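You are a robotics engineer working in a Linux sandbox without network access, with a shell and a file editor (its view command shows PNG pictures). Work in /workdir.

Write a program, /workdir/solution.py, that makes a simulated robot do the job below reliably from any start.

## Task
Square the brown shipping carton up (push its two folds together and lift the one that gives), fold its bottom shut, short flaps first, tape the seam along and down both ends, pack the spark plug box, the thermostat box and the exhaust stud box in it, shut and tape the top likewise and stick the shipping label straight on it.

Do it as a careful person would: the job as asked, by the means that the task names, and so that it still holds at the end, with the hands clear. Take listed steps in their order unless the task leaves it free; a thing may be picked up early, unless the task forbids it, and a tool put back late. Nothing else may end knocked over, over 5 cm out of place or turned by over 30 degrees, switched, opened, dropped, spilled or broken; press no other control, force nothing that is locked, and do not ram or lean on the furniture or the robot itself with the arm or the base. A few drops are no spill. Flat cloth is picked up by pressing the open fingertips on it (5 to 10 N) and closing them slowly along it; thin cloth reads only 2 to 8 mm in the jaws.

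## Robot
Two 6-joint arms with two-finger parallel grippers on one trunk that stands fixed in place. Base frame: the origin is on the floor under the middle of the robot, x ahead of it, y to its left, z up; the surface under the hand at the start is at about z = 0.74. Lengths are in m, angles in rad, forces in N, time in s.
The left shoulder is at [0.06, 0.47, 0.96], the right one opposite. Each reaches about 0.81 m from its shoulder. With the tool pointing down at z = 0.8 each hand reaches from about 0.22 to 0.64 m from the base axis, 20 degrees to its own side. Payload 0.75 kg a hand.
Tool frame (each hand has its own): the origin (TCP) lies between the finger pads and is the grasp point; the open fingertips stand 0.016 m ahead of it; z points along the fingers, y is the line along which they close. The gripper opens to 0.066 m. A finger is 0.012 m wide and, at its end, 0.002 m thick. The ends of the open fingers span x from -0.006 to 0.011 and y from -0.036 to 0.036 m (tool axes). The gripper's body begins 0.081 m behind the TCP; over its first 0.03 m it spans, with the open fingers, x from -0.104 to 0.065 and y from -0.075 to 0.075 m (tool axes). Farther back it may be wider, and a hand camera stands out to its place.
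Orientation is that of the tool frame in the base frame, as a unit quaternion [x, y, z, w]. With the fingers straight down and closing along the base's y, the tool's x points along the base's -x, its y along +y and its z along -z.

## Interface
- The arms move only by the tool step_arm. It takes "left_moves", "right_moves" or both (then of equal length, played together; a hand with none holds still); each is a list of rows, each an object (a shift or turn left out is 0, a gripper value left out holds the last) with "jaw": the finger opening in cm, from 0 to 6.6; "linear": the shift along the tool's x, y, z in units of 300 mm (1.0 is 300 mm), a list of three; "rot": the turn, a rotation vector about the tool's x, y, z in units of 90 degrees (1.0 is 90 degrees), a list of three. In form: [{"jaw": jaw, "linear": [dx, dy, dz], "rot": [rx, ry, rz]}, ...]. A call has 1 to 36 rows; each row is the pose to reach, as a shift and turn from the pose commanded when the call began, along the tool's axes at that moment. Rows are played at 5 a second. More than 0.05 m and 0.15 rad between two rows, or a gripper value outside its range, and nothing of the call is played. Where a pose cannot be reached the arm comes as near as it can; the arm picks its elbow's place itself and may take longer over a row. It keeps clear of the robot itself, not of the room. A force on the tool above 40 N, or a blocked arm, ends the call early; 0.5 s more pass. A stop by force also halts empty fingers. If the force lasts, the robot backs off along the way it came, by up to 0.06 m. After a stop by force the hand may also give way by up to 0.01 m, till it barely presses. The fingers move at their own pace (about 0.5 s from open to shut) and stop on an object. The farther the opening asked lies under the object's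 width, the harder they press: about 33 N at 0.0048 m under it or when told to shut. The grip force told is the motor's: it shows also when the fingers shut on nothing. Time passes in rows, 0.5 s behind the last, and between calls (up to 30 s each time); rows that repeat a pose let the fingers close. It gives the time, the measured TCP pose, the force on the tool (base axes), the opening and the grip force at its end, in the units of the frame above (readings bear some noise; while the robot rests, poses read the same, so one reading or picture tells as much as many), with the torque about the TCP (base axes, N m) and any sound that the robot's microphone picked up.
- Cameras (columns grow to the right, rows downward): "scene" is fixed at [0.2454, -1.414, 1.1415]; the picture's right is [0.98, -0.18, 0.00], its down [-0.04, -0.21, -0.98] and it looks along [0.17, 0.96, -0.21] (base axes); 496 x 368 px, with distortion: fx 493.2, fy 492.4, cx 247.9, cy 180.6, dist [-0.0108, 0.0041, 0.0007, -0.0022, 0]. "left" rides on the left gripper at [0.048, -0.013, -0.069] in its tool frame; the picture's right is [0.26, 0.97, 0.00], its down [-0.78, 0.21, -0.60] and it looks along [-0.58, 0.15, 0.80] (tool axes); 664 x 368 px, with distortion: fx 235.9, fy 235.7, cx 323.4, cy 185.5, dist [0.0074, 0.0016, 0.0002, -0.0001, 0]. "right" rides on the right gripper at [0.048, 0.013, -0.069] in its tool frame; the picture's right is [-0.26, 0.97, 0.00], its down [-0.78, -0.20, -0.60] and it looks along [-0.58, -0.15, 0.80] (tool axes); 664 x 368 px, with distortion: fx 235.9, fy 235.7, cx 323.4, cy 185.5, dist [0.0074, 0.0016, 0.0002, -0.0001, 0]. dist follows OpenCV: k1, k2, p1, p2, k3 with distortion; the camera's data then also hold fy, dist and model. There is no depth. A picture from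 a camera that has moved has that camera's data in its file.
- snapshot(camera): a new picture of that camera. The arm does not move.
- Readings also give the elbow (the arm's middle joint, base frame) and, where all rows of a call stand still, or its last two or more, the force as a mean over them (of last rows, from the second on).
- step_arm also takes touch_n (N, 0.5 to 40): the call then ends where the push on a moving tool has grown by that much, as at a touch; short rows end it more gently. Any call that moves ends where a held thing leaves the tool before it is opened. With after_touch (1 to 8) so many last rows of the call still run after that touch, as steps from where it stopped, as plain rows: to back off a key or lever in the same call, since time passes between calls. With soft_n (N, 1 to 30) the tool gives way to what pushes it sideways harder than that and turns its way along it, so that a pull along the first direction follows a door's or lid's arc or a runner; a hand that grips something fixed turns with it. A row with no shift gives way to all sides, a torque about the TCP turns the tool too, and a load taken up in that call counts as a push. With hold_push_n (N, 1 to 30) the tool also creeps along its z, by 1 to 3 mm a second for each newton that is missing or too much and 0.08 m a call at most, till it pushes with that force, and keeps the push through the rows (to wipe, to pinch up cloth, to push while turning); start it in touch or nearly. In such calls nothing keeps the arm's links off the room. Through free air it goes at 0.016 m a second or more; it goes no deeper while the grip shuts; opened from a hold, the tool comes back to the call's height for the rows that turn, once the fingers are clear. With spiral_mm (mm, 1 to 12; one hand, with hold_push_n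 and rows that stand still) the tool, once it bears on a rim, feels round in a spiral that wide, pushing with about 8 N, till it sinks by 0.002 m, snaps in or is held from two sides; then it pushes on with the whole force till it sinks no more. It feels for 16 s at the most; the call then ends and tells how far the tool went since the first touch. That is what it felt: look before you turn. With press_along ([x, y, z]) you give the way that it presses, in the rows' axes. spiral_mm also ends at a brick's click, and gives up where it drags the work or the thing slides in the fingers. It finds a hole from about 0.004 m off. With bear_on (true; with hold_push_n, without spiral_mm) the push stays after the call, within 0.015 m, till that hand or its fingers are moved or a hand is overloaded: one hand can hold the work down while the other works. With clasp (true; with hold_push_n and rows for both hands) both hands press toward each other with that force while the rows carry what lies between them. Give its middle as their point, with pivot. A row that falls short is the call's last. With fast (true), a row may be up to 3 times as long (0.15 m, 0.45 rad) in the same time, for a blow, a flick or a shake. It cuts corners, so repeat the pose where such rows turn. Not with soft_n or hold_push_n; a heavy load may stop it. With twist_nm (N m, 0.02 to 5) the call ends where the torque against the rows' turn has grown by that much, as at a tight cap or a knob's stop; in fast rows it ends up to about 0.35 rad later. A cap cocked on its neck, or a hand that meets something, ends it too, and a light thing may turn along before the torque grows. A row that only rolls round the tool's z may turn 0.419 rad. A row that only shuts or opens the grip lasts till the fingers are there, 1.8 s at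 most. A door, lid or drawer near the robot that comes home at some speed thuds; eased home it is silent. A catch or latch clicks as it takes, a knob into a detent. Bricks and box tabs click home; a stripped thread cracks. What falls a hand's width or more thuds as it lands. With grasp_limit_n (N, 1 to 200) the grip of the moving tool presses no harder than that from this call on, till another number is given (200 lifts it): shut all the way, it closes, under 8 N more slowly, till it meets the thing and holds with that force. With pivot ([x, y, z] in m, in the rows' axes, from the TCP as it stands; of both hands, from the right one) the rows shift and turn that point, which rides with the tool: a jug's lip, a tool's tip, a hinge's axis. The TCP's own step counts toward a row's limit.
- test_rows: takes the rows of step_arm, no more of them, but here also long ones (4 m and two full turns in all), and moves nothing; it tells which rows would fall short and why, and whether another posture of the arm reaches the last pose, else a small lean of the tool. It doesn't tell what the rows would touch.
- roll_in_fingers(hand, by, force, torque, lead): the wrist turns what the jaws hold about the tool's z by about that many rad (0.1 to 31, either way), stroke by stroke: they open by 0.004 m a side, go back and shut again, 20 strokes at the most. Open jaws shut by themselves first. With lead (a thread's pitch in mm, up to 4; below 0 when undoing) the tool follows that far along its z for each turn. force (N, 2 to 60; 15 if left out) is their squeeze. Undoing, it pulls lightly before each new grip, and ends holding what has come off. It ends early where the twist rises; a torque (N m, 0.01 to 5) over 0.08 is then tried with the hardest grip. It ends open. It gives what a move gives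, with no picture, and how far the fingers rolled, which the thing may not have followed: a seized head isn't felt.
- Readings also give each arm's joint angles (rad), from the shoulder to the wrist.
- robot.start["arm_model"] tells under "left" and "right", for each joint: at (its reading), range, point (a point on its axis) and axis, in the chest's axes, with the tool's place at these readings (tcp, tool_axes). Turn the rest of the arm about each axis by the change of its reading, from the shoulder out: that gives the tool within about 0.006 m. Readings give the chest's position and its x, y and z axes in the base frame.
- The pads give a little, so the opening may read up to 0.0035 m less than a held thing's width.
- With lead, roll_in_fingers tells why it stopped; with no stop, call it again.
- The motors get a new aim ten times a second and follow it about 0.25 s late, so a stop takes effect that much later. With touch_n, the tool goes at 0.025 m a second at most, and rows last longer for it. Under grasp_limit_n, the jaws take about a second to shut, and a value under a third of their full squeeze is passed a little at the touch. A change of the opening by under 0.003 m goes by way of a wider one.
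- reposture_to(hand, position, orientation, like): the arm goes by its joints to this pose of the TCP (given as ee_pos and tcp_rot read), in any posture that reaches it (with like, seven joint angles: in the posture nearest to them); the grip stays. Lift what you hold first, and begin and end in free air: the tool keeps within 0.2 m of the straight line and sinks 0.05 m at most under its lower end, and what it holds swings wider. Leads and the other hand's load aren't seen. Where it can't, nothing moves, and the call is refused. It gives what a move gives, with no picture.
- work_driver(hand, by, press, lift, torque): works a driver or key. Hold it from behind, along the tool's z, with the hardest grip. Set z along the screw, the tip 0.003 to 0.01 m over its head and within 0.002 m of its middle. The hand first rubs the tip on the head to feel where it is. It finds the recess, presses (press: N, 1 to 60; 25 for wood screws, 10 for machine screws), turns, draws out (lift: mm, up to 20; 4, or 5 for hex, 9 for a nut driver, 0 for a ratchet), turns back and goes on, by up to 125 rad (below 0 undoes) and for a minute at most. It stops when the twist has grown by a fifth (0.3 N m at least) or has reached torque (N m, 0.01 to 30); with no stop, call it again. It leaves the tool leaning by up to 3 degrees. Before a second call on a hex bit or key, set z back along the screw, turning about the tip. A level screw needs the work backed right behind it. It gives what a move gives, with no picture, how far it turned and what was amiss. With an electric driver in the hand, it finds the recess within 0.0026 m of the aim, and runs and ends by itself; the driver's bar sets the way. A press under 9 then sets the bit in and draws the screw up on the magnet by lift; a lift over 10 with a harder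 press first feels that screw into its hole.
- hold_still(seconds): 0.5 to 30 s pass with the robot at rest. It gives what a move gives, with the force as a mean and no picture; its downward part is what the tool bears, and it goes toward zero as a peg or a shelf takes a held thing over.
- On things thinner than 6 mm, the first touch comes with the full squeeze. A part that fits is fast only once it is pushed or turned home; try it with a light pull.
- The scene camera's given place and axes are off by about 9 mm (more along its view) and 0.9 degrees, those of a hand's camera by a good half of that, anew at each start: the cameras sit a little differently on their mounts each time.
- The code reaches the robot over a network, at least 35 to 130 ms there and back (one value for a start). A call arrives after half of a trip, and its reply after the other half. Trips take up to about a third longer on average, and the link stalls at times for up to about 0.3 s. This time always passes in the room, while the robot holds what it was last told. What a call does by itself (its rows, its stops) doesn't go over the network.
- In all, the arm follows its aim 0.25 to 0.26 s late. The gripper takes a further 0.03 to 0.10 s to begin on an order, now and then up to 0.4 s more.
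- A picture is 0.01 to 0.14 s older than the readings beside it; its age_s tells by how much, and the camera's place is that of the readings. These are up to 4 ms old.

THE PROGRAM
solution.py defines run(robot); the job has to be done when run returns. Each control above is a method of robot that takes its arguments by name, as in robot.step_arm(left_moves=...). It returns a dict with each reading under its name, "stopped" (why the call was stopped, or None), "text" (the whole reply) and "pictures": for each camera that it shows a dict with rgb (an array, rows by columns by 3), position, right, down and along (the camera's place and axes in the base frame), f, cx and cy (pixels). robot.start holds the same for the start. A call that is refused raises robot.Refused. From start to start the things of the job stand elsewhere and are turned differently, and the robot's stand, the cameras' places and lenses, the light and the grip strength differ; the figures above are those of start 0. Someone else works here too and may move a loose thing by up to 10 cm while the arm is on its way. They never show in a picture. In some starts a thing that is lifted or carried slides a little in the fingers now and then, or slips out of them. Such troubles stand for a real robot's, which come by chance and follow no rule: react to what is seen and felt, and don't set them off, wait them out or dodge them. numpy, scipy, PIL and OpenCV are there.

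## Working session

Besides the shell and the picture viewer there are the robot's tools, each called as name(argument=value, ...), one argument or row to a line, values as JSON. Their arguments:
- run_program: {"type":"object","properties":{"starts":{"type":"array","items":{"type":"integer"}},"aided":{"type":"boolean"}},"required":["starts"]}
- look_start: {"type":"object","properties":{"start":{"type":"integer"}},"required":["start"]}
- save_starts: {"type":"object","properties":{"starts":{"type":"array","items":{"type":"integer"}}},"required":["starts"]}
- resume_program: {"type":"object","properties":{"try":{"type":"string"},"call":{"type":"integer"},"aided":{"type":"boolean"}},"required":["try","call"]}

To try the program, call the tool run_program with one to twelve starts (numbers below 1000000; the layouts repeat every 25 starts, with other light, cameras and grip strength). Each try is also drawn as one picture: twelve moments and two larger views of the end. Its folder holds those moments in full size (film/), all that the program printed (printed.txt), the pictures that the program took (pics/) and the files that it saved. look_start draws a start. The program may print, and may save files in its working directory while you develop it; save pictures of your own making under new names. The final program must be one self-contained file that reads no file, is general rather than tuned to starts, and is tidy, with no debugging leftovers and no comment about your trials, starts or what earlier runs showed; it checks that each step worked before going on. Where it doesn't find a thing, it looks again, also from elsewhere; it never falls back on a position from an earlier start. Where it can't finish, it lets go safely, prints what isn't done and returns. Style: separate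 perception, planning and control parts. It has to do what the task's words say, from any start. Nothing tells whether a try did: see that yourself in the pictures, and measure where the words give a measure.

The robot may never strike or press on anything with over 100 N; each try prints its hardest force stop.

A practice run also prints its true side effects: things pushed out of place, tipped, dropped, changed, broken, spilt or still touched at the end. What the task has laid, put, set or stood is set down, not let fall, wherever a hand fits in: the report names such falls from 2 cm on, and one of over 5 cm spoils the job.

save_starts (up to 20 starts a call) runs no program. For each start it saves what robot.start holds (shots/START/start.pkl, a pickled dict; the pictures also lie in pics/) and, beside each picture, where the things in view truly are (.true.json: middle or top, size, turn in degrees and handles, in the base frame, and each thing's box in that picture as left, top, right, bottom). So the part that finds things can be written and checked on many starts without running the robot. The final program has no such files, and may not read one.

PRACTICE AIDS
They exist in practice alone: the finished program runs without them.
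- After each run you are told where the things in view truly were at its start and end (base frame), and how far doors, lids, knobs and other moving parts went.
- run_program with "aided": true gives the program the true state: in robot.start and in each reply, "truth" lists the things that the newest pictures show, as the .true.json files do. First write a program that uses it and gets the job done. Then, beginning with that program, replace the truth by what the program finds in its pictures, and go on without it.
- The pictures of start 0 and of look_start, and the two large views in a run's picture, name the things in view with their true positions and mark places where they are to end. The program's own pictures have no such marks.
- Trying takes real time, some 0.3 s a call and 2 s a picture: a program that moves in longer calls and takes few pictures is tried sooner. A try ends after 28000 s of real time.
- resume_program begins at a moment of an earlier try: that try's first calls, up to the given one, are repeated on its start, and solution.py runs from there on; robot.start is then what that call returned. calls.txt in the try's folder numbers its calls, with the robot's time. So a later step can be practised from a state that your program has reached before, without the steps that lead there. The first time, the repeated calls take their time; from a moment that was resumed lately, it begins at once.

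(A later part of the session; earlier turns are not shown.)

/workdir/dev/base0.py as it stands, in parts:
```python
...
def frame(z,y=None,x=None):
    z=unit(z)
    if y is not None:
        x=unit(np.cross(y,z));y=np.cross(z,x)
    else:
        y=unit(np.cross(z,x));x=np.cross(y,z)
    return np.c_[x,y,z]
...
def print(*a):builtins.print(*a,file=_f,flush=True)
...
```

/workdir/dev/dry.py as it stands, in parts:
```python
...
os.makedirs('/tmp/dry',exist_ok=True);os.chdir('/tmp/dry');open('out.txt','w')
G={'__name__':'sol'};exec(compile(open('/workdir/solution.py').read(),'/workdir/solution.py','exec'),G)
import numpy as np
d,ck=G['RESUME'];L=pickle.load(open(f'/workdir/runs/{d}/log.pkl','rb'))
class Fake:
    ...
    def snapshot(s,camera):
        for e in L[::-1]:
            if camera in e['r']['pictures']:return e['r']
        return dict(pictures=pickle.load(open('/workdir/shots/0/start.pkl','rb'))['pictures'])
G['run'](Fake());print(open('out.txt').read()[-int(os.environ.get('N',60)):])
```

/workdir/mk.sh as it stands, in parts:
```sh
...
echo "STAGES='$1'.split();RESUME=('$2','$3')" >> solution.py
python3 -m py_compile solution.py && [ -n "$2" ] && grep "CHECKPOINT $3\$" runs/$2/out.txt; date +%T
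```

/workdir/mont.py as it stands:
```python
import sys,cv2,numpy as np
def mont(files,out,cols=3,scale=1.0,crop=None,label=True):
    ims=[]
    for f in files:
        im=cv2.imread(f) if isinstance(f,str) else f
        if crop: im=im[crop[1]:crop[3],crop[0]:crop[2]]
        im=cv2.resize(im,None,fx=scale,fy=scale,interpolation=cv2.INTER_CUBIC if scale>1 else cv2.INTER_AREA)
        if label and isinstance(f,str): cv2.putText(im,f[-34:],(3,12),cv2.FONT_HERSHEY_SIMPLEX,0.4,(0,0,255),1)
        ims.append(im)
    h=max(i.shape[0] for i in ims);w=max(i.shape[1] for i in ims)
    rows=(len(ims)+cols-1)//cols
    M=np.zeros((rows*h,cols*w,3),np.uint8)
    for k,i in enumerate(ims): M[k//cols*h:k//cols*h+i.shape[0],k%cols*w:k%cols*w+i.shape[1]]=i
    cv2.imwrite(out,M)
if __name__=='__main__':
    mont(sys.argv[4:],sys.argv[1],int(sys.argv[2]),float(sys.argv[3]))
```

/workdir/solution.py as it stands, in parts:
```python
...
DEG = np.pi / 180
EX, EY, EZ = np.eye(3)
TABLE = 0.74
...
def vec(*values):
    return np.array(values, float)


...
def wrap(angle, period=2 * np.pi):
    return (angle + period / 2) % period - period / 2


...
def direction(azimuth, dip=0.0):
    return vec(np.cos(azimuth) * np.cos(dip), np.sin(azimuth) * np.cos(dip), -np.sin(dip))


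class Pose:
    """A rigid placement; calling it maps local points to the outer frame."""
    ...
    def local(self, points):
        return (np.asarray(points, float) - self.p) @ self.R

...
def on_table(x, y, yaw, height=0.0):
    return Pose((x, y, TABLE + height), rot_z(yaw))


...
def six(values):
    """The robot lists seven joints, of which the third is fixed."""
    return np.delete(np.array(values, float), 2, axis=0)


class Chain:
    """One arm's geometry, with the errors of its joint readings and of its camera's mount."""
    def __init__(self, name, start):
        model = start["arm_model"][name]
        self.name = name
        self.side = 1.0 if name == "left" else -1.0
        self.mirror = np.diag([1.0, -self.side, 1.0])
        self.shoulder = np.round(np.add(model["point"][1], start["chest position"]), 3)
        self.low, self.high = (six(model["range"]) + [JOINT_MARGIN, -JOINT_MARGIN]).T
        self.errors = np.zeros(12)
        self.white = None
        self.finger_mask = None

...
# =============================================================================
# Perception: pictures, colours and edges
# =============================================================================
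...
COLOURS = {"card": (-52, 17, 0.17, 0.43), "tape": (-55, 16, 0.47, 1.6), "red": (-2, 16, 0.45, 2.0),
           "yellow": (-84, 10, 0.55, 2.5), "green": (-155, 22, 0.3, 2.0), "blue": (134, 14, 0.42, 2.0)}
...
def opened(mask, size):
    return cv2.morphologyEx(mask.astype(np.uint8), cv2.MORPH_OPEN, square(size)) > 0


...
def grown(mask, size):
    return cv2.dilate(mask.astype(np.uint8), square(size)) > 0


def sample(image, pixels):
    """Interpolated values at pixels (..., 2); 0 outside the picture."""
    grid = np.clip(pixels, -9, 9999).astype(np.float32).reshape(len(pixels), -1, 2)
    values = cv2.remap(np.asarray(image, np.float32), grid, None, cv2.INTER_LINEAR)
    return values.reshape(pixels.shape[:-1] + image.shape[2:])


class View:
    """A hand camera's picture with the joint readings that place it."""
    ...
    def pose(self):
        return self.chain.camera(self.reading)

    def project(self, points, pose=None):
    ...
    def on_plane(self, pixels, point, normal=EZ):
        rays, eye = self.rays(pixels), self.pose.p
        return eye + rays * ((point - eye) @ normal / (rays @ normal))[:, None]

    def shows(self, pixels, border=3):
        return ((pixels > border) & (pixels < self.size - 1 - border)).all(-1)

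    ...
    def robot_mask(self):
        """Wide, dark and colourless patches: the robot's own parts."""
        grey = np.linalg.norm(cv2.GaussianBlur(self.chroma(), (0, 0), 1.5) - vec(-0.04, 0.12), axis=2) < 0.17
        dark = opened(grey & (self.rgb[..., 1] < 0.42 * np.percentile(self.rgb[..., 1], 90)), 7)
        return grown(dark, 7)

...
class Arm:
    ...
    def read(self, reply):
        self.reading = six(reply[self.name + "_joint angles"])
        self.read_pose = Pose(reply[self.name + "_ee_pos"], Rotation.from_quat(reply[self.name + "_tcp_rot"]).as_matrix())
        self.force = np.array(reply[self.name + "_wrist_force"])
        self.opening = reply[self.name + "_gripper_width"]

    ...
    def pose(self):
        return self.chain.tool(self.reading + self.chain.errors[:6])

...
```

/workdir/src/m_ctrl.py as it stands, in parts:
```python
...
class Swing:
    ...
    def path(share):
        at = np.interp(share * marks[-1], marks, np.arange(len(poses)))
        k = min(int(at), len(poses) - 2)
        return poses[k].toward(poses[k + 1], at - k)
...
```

resume_program(
  try="006_start14",
  call=31,
  aided=true,
)

```text
start 14: the program ran to its end; ended at 67 s after 7 calls; force stops 1, the hardest at 42 N; side effects: pc gun is still touched; picture: runs/007_start14/film.png
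truly, at the start (base frame, m): brown shipping carton middle [0.38, -0.102, 0.742], turned -72.0 degrees; spark plug box middle [0.412, 0.134, 0.76], turned -172.0 degrees; brown shipping carton inside top [0.338, -0.117, 0.818], turned -72.0 degrees; thermostat box middle [0.337, 0.244, 0.76], turned -13.0 degrees; exhaust stud box middle [0.561, 0.061, 0.755], turned 36.0 degrees; shipping label middle [0.55, 0.197, 0.815], turned -88.0 degrees; brown shipping carton left wall middle [0.369, -0.069, 0.748], turned to 2.0 degrees (shut 90.0, open 0.0); brown shipping carton left bottom flap middle [0.288, -0.096, 0.748], turned to 0.0 degrees (shut 90.0, open 0.0); brown shipping carton front bottom flap middle [0.296, -0.131, 0.742], turned to 0.0 degrees (shut 90.0, open 0.0); brown shipping carton left top flap middle [0.449, -0.042, 0.748], turned to 0.0 degrees (shut 90.0, open 0.0); brown shipping carton front top flap middle [0.464, -0.074, 0.742], turned to 0.0 degrees (shut 90.0, open 0.0); brown shipping carton back wall middle [0.427, -0.245, 0.751], turned to 178.0 degrees (shut 90.0, open 0.0); brown shipping carton back bottom flap middle [0.343, -0.273, 0.751], turned to 0.0 degrees (shut 90.0, open 0.0); brown shipping carton back top flap middle [0.512, -0.216, 0.751], turned to 0.0 degrees (shut 90.0, open 0.0); brown shipping carton right wall middle [0.439, -0.278, 0.744], turned to 2.0 degrees (shut 90.0, open 0.0); brown shipping carton right bottom flap middle [0.358, -0.305, 0.744], turned to -0.0 degrees (shut 90.0, open 0.0)
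truly, at the end (base frame, m): brown shipping carton middle [0.38, -0.102, 0.742], turned -72.0 degrees; spark plug box middle [0.412, 0.134, 0.76], turned -172.0 degrees; brown shipping carton inside top [0.338, -0.117, 0.818], turned -72.0 degrees; thermostat box middle [0.337, 0.244, 0.76], turned -13.0 degrees; exhaust stud box middle [0.561, 0.061, 0.755], turned 36.0 degrees; shipping label middle [0.55, 0.197, 0.815], turned -88.0 degrees; brown shipping carton right wall middle [0.439, -0.278, 0.744], turned to 2.0 degrees (shut 90.0, open 0.0); brown shipping carton left wall middle [0.369, -0.069, 0.748], turned to 2.0 degrees (shut 90.0, open 0.0); brown shipping carton right top flap middle [0.519, -0.251, 0.744], turned to -0.0 degrees (shut 90.0, open 0.0); brown shipping carton back wall middle [0.427, -0.245, 0.751], turned to 178.0 degrees (shut 90.0, open 0.0); brown shipping carton left bottom flap middle [0.288, -0.096, 0.748], turned to 0.0 degrees (shut 90.0, open 0.0); brown shipping carton left top flap middle [0.449, -0.042, 0.748], turned to 0.0 degrees (shut 90.0, open 0.0); red tape gun middle [0.407, -0.484, 0.77], turned 9.0 degrees; brown shipping carton right bottom flap middle [0.358, -0.305, 0.744], turned to -0.0 degrees (shut 90.0, open 0.0); brown shipping carton back top flap middle [0.512, -0.216, 0.751], turned to 0.0 degrees (shut 90.0, open 0.0); brown shipping carton back bottom flap middle [0.343, -0.273, 0.751], turned to 0.0 degrees (shut 90.0, open 0.0)
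truly, parts that move: brown shipping carton left wall turns from 90 (shut) to 0 (open) degrees: 2 at the start, 2 to 2 on the way, 2 at the end; brown shipping carton left bottom flap turns from 90 (shut) to 0 (open) degrees: 0 at the start, 0 to 0 on the way, 0 at the end; brown shipping carton front bottom flap turns from 90 (shut) to 0 (open) degrees: 0 at the start, 0 to 0 on the way, 0 at the end; brown shipping carton left top flap turns from 90 (shut) to 0 (open) degrees: 0 at the start, 0 to 0 on the way, 0 at the end; brown shipping carton front top flap turns from 90 (shut) to 0 (open) degrees: 0 at the start, 0 to 0 on the way, 0 at the end; brown shipping carton back wall turns from 90 (shut) to 0 (open) degrees: 178 at the start, 178 to 178 on the way, 178 at the end; brown shipping carton back bottom flap turns from 90 (shut) to 0 (open) degrees: 0 at the start, 0 to 0 on the way, 0 at the end; brown shipping carton back top flap turns from 90 (shut) to 0 (open) degrees: 0 at the start, 0 to 0 on the way, 0 at the end
02,0,.012)),R:right((FLAT_HALF+.015,0,.012))},BRISK,within=.0015);st('above')
    ~~~~~~~~^^^^^^^^^^^^^^^^^^^^^^^^^^^^^^^^^^^^^^^^^^^^^^^^^^^^^^^^^^^^^^^^^^^^^^^^^^^^^^^^^^^^^^^
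  File "solution.py", line 734, in travel
    self.play()
    ~~~~~~~~~^^
  File "solution.py", line 715, in play
    raise Blocked(trouble)
<run_path>.Blocked: stopped in row 1 (right hand): the force on the tool passed its limit at 42 N (the readings are from after the stop); the commanded pose is now the measured one
```

```bash
cd /workdir; cat > show.py <<'E'
import sys,glob,os,re,cv2,numpy as np
from mont import mont
# show.py [run|-] [regex of pics] [cols] [scale] ; prints out.txt if first arg ends with '+'
a=sys.argv[1:]+[None]*5
d=a[0].rstrip('+') if a[0] else '-'
d=sorted(glob.glob('runs/*'))[-1] if d in('-','') else sorted(glob.glob('runs/'+d+'*'))[0]
if a[0] and a[0].endswith('+'):print(d);print(''.join(l[:230].rstrip('\n')+'\n' for l in open(d+'/out.txt')))
fs=[f for f in sorted(glob.glob(d+'/pics/*.png')+glob.glob(d+'/film/*.png')) if re.search(a[1] or 'pics',f)]
if a[4]:fs=eval('fs['+a[4]+']')
ims=[]
for f in fs:
    im=cv2.imread(f);im=(255*(im/255.)**.8).astype(np.uint8);cv2.putText(im,os.path.basename(f)[:-4],(3,16),0,.6,(0,0,255),2);ims.append(im)
if ims:mont(ims,'v/a.png',int(a[2] or 4),float(a[3] or .7))
print(len(ims),'pics');os.system('date +%T')
E
python3 show.py + 'pics/(?!000)' 4 .7
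```

```text
21:46:08
runs/007_start14
[31 56s] [0.427, -0.245, 0.751] [ 0.4285 -0.245   0.74  ]
[35 66s] !! stopped in row 1 (right hand) the force on the tool passed its limit at 42 N (the readings are from after the stop); the commanded pose is now the measured one
[35 66s] Traceback (most recent call last):
  File "solution.py", line 832, in run
    (getattr(JOB, name) if hasattr(JOB, name) else lambda: globals()[name](JOB))()
    ~~~~~~~~~~~~~~~~~~~~~~~~~~~~~~~~~~~~~~~~~~~~~~~~~~~~~~~~~~~~~~~~~~~~~~~~~~~~^^
  File "solution.py", line 832, in <lambda>
    (getattr(JOB, name) if hasattr(JOB, name) else lambda: globals()[name](JOB))()
                                                           ~~~~~~~~~~~~~~~^^^^^
  File "solution.py", line 849, in sq1
    c.travel({L:left((-FLAT_HALF-.02,0,.012)),R:right((FLAT_HALF+.015,0,.012))},BRISK,within=.0015);st('above')
    ~~~~~~~~^^^^^^^^^^^^^^^^^^^^^^^^^^^^^^^^^^^^^^^^^^^^^^^^^^^^^^^^^^^^^^^^^^^^^^^^^^^^^^^^^^^^^^^
  File "solution.py", line 734, in travel
    self.play()
    ~~~~~~~~~^^
  File "solution.py", line 715, in play
    raise Blocked(trouble)
<run_path>.Blocked: stopped in row 1 (right hand): the force on the tool passed its limit at 42 N (the readings are from after the stop); the commanded pose is now the measured one


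3 pics
```

View /workdir/v/a.png

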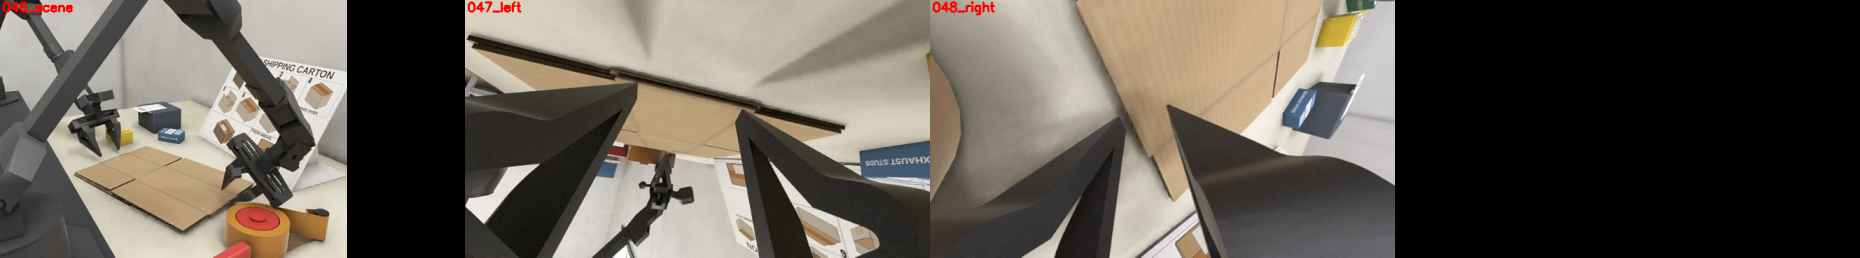

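```bash
cd /workdir; cat > src/e_things.py <<'E'

# =============================================================================
# Perception: the goods
# =============================================================================

GOODS = {"spark plug box": ("yellow", vec(0.048, 0.092, 0.04)), "thermostat box": ("green", vec(0.056, 0.07, 0.04)),
         "exhaust stud box": ("blue", vec(0.045, 0.075, 0.03))}
CUBE = np.mgrid[0:2, 0:2, 0:2].reshape(3, -1).T - 0.5
COMPASS = np.array([direction(a)[:2] for a in np.arange(0, 360, 10) * DEG])


class Block:
    """A cuboid: the pose of its middle and its size."""

    def __init__(self, pose, size):
        self.pose, self.size = pose, np.array(size, float)

    @property
    def corners(self):
        return self.pose(CUBE * self.size)

    def distance(self, points):
        out = np.abs(self.pose.local(points)) - self.size / 2
        return np.linalg.norm(np.maximum(out, 0), axis=-1) + np.minimum(out.max(-1), 0)


def standing(place, size):
    return Block(on_table(*place, size[2] / 2), size)


class Silhouette:
    """How far a convex patch extends in each direction of a picture, where nothing cuts it off."""

    def __init__(self, view, mask, hidden):
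        self.view, self.camera = view, view.pose
        pixels = cv2.convexHull(cv2.findNonZero(mask.astype(np.uint8)))[:, 0].astype(float)
        ends = pixels[(pixels @ COMPASS.T).argmax(0)]
        self.extent = (ends * COMPASS).sum(1)
        self.whole = view.shows(ends, 2) & (sample(hidden, ends) == 0)
        self.middle = ends.mean(0)

    def misfit(self, points):
        beyond = (self.view.project(points, self.camera) @ COMPASS.T).max(0) - self.extent
        return np.where(self.whole, beyond, np.minimum(beyond, 0))


def patch(view, mask, height, span, least):
    """The largest piece of a mask that lies on the table, with the pieces within span of it; None if small."""
    count, labels, stats, middles = cv2.connectedComponentsWithStats(opened(mask, 3).astype(np.uint8))
    if count < 2:
        return None
    places = view.on_plane(middles[1:], (TABLE + height) * EZ)
    depth = view.pose.local(places)[:, 2]
    area = stats[1:, cv2.CC_STAT_AREA] * (depth / view.focal[0]) ** 2
    area *= (depth > 0) & (depth < 0.7) & (places[:, 0] > 0.12) & (places[:, 0] < 0.9)
    near = (np.linalg.norm(places - places[area.argmax()], axis=1) < span) & (area > 0.08 * area.max())
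    return np.isin(labels, 1 + np.flatnonzero(near)) if area[near].sum() > least else None


def fit_silhouettes(silhouettes, points_at, starts):
    """The x, y and yaw at which a convex thing fills its silhouettes best, and the mean misfit in pixels."""
    def misfit(place):
        return np.concatenate([s.misfit(points_at(place)) for s in silhouettes])
    fits = [least_squares(misfit, start, loss="soft_l1", x_scale=(0.01, 0.01, 0.2), max_nfev=15) for start in starts]
    best = min(fits, key=lambda fit: fit.cost)
    return best.x, np.abs(best.fun).sum() / max(1, sum(s.whole.sum() for s in silhouettes))


def find_goods(name, views):
    """One of the small boxes as a Block, on whichever face it lies, or None."""
    colour, size = GOODS[name]
    silhouettes = []
    for view in views:
        mask = patch(view, view.mask(colour), size[2] * 0.7, size[1], 0.0008)
        if mask is not None:
            others = np.any([view.mask(c) for c in COLOURS if c != colour], 0)
            silhouettes.append(Silhouette(view, mask, grown(view.robot_mask() | opened(others, 5), 7)))
    silhouettes = [s for s in silhouettes if s.whole.mean() > 0.6]
    if not silhouettes:
        return None
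    x, y, _ = np.median([s.view.on_plane([s.middle], (TABLE + 0.02) * EZ)[0] for s in silhouettes], 0)
    found = []
    for handicap, lying in ((0, size), (0.25, size[[2, 1, 0]]), (0.25, size[[2, 0, 1]])):
        place, misfit = fit_silhouettes(silhouettes, lambda place: standing(place, lying).corners,
                                        [(x, y, yaw) for yaw in np.arange(4) * 45 * DEG])
        found.append((misfit + handicap, standing(place, lying)))
    misfit, block = min(found, key=lambda f: f[0])
    block.misfit = misfit, len(silhouettes)
    return block if misfit < 2.5 else None

E
cat >> src/h_plan.py <<'E'

def hand_spheres(jaw):
    """Spheres (x, y, z, radius) that cover the hand, in the tool frame."""
    fingers = [(0.004, side * (jaw / 2 + out), z, radius) for side in (-1, 1) for out, z, radius in
               ((0.001, 0.011, 0.005), (0.003, 0.001, 0.008), (0.007, -0.014, 0.013), (0.012, -0.035, 0.019),
                (0.014, -0.06, 0.025))]
    rail = [(0, y, -0.103, 0.023) for y in (-0.056, -0.028, 0, 0.028, 0.056)]
    cameras = [(0.05, y, -0.077, 0.016) for y in (-0.012, 0.012)] + [(-0.055, 0, -0.145, 0.02), (-0.09, 0, -0.13, 0.03)]
    return np.array(fingers + rail + cameras + [(0, 0, z, 0.036) for z in (-0.13, -0.165, -0.2)])


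def arm_spheres(chain, joints, jaw):
    """Centres and radii of spheres that cover the hand and the arm's two long links."""
    elbow, wrist, tool = chain.links(joints)
    hand = hand_spheres(jaw)
    links = np.vstack([np.linspace(wrist, elbow, 9)[1:], np.linspace(elbow, chain.shoulder, 9)[1:5]])
    return np.vstack([tool(hand[:, :3]), links]), np.concatenate([hand[:, 3], np.full(len(links), 0.03)])

E
cat > dev/lib.py <<'E'
import pickle,glob,sys,os,time
sys.path.insert(0,'/workdir')
from mont import mont
exec(compile(''.join(open(f).read() for f in sorted(glob.glob('/workdir/src/*.py'))),'/workdir/solution.py','exec'))
np.set_printoptions(precision=4,suppress=True,linewidth=220)
def note(*a):print(*a)
START=pickle.load(open('/workdir/shots/0/start.pkl','rb'))
CH={h:Chain(h,START) for h in('left','right')};LC,RC=CH['left'],CH['right']
def rundir(d):return sorted(glob.glob(f'/workdir/runs/{d}*'))[0] if not os.path.isdir(f'/workdir/runs/{d}') else f'/workdir/runs/{d}'
def load(d):return pickle.load(open(rundir(d)+'/log.pkl','rb'))
def truth(r):return {x['name'].replace('brown shipping ','').replace('carton ',''):x for x in r.get('truth',[])}
class Fixed:
    white=None;name='scene'
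    def __init__(s,p):
        U,_,V=np.linalg.svd(np.c_[p['right'],p['down'],p['along']]);s.P=Pose(p['position'],U@V);s.white=vec(0.03,-.15)
    def camera(s,r,e=None):return s.P
def views(d,scene=False):
    L=load(d);ch={h:Chain(h,START) for h in CH};o=[];T={}
    for h in ch:ch[h].errors=L[-1]['errors'][h];ch[h].white=L[-1]['white'][h]
    for e in L:
        T={**T,**truth(e['r'])}
        for h,p in e['r']['pictures'].items():
            if h=='scene' and not scene:continue
            v=View(p,Fixed(p),None) if h=='scene' else View(p,ch[h],six(e['state'][h+'_joint angles']))
            v.n=e['n'];v.T=T;v.state=e['state'];v.raw=p['rgb'];v.chains=ch;o.append(v)
    return o
def img(v,s=1,g=.8):return cv2.resize((255*(v.raw[...,::-1]/255.)**g).astype(np.uint8),None,fx=s,fy=s,interpolation=cv2.INTER_CUBIC)
def draw(im,v,P,col=(0,0,255),closed=True,pose=None):
    s=im.shape[1]/v.size[0];cv2.polylines(im,[np.round(np.clip((v.project(P,pose)+.5)*s-.5,-1e4,1e4)*16).astype(np.int32)],closed,col,1,cv2.LINE_AA,4)
def drawblock(im,v,b,col=(0,0,255)):
    c=b.corners
    for f in([0,1,3,2],[4,5,7,6],[0,1,5,4],[2,3,7,6]):draw(im,v,c[f],col)
E
python3 -c "
from dev.lib import *
V=views('006');T=V[-1].T
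for n in GOODS:
    t=time.time();b=find_goods(n,V);print(n,(b.pose.p-T[n]['centre'])*1e3,wrap(b.pose.yaw/DEG-T[n]['yaw'],180),b.size,b.misfit,time.time()-t)
    for v in V:
        b=find_goods(n,[v])
        if b:print('   ',v.n,((b.pose.p-T[n]['centre'])*1e3).round(1),round(wrap(b.pose.yaw/DEG-T[n]['yaw'],180),1),round(b.misfit[0],2),end=';')
    print()
ims=[]
for i,crop in ((0,(130,0,260,140)),(5,(170,0,300,160)),(1,(40,0,200,130)),(16,(170,0,330,130))):
    s=pickle.load(open(f'shots/{i}/start.pkl','rb'));p=s['pictures']['scene'];v=View(p,Fixed(p),None);v.raw=p['rgb'];im=img(v,3,.5)
    for h in CH:
        P,r=arm_spheres(CH[h],six(s[h+'_joint angles']),.066)
        for u,rr in zip(v.project(P),r*v.focal[0]/v.pose.local(P)[:,2]):cv2.circle(im,tuple((u*3).astype(int)),int(rr*3),(0,0,255))
    ims.append(im[crop[1]*3:crop[3]*3,crop[0]*3:crop[2]*3])
mont(ims,'v/a.png',4,1)
"
```

```text
Traceback (most recent call last):
  File "<string>", line 5, in <module>
    t=time.time();b=find_goods(n,V);print(n,(b.pose.p-T[n]['centre'])*1e3,wrap(b.pose.yaw/DEG-T[n]['yaw'],180),b.size,b.misfit,time.time()-t)
                                             ^^^^^^
AttributeError: 'NoneType' object has no attribute 'pose'
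```

View /workdir/v/a.png

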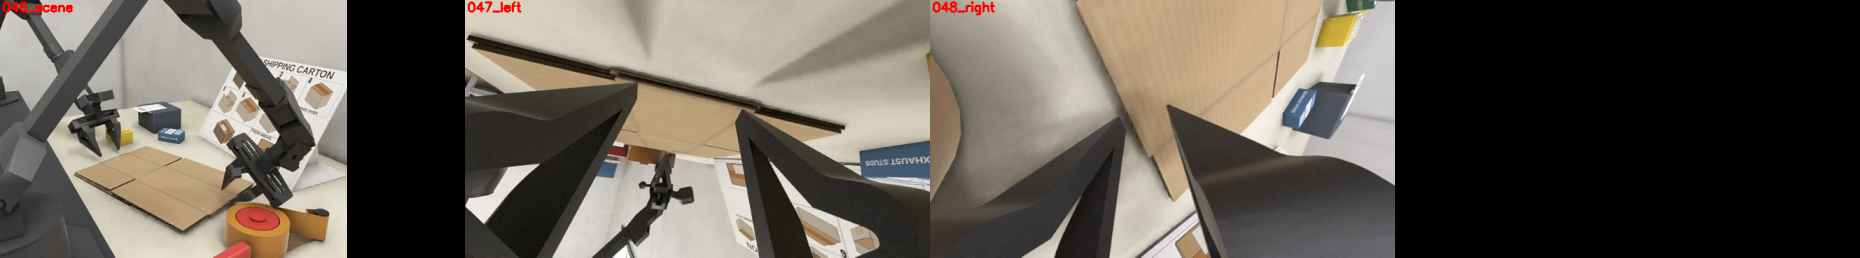

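```bash
cd /workdir; cat > dev/t1.py <<'E'
from dev.lib import *
V=views('006');T=V[-1].T
for n in GOODS:
    for v in V:
        b=find_goods(n,[v])
        if b:print('   ',v.n,((b.pose.p-T[n]['centre'])*1e3).round(1),round(wrap(b.pose.yaw/DEG-T[n]['yaw'],180),1),round(b.misfit[0],2),end=';')
    print()
ims=[]
for v in V[:9]:
    im=img(v)
    for c,col in zip(['yellow','green','blue','tape','red','card'],[(255,0,0),(255,0,255),(0,255,255),(255,255,0),(0,255,0),(0,0,255)]):
        m=opened(v.mask(c),3);im[grown(m,3)&~m]=col
    m=v.robot_mask();im[grown(m,3)&~m]=255;ims.append(im)
mont(ims,'v/b.png',3,.9)
ims=[]
for i,crop in ((0,(130,0,260,140)),(5,(170,0,300,160)),(1,(40,0,200,130)),(16,(170,0,330,130))):
    s=pickle.load(open(f'shots/{i}/start.pkl','rb'));p=s['pictures']['scene'];v=View(p,Fixed(p),None);v.raw=p['rgb'];im=img(v,3,.5)
    for h in CH:
        P,r=arm_spheres(CH[h],six(s[h+'_joint angles']),.066)
        for u,rr in zip(v.project(P),r*v.focal[0]/v.pose.local(P)[:,2]):
            if rr>0:cv2.circle(im,tuple((u*3).astype(int)),int(rr*3),(0,0,255))
    ims.append(im[crop[1]*3:crop[3]*3,crop[0]*3:crop[2]*3])
mont(ims,'v/a.png',4,1)
E
python3 -m dev.t1
```

```text
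    2 [-4.8 23.5 26. ] -4.8 1.83;    5 [1.  0.6 4. ] -0.2 1.24;    24 [6.5 5.7 0. ] -1.9 1.83;
    2 [ 0.5 -0.6  0. ] -1.1 1.71;    5 [3.9 0.9 0. ] -0.7 1.89;    20 [-3.2 -0.3  0. ] -0.5 2.09;
    35 [ 5.2 23.1  0. ] -23.8 1.84;
```

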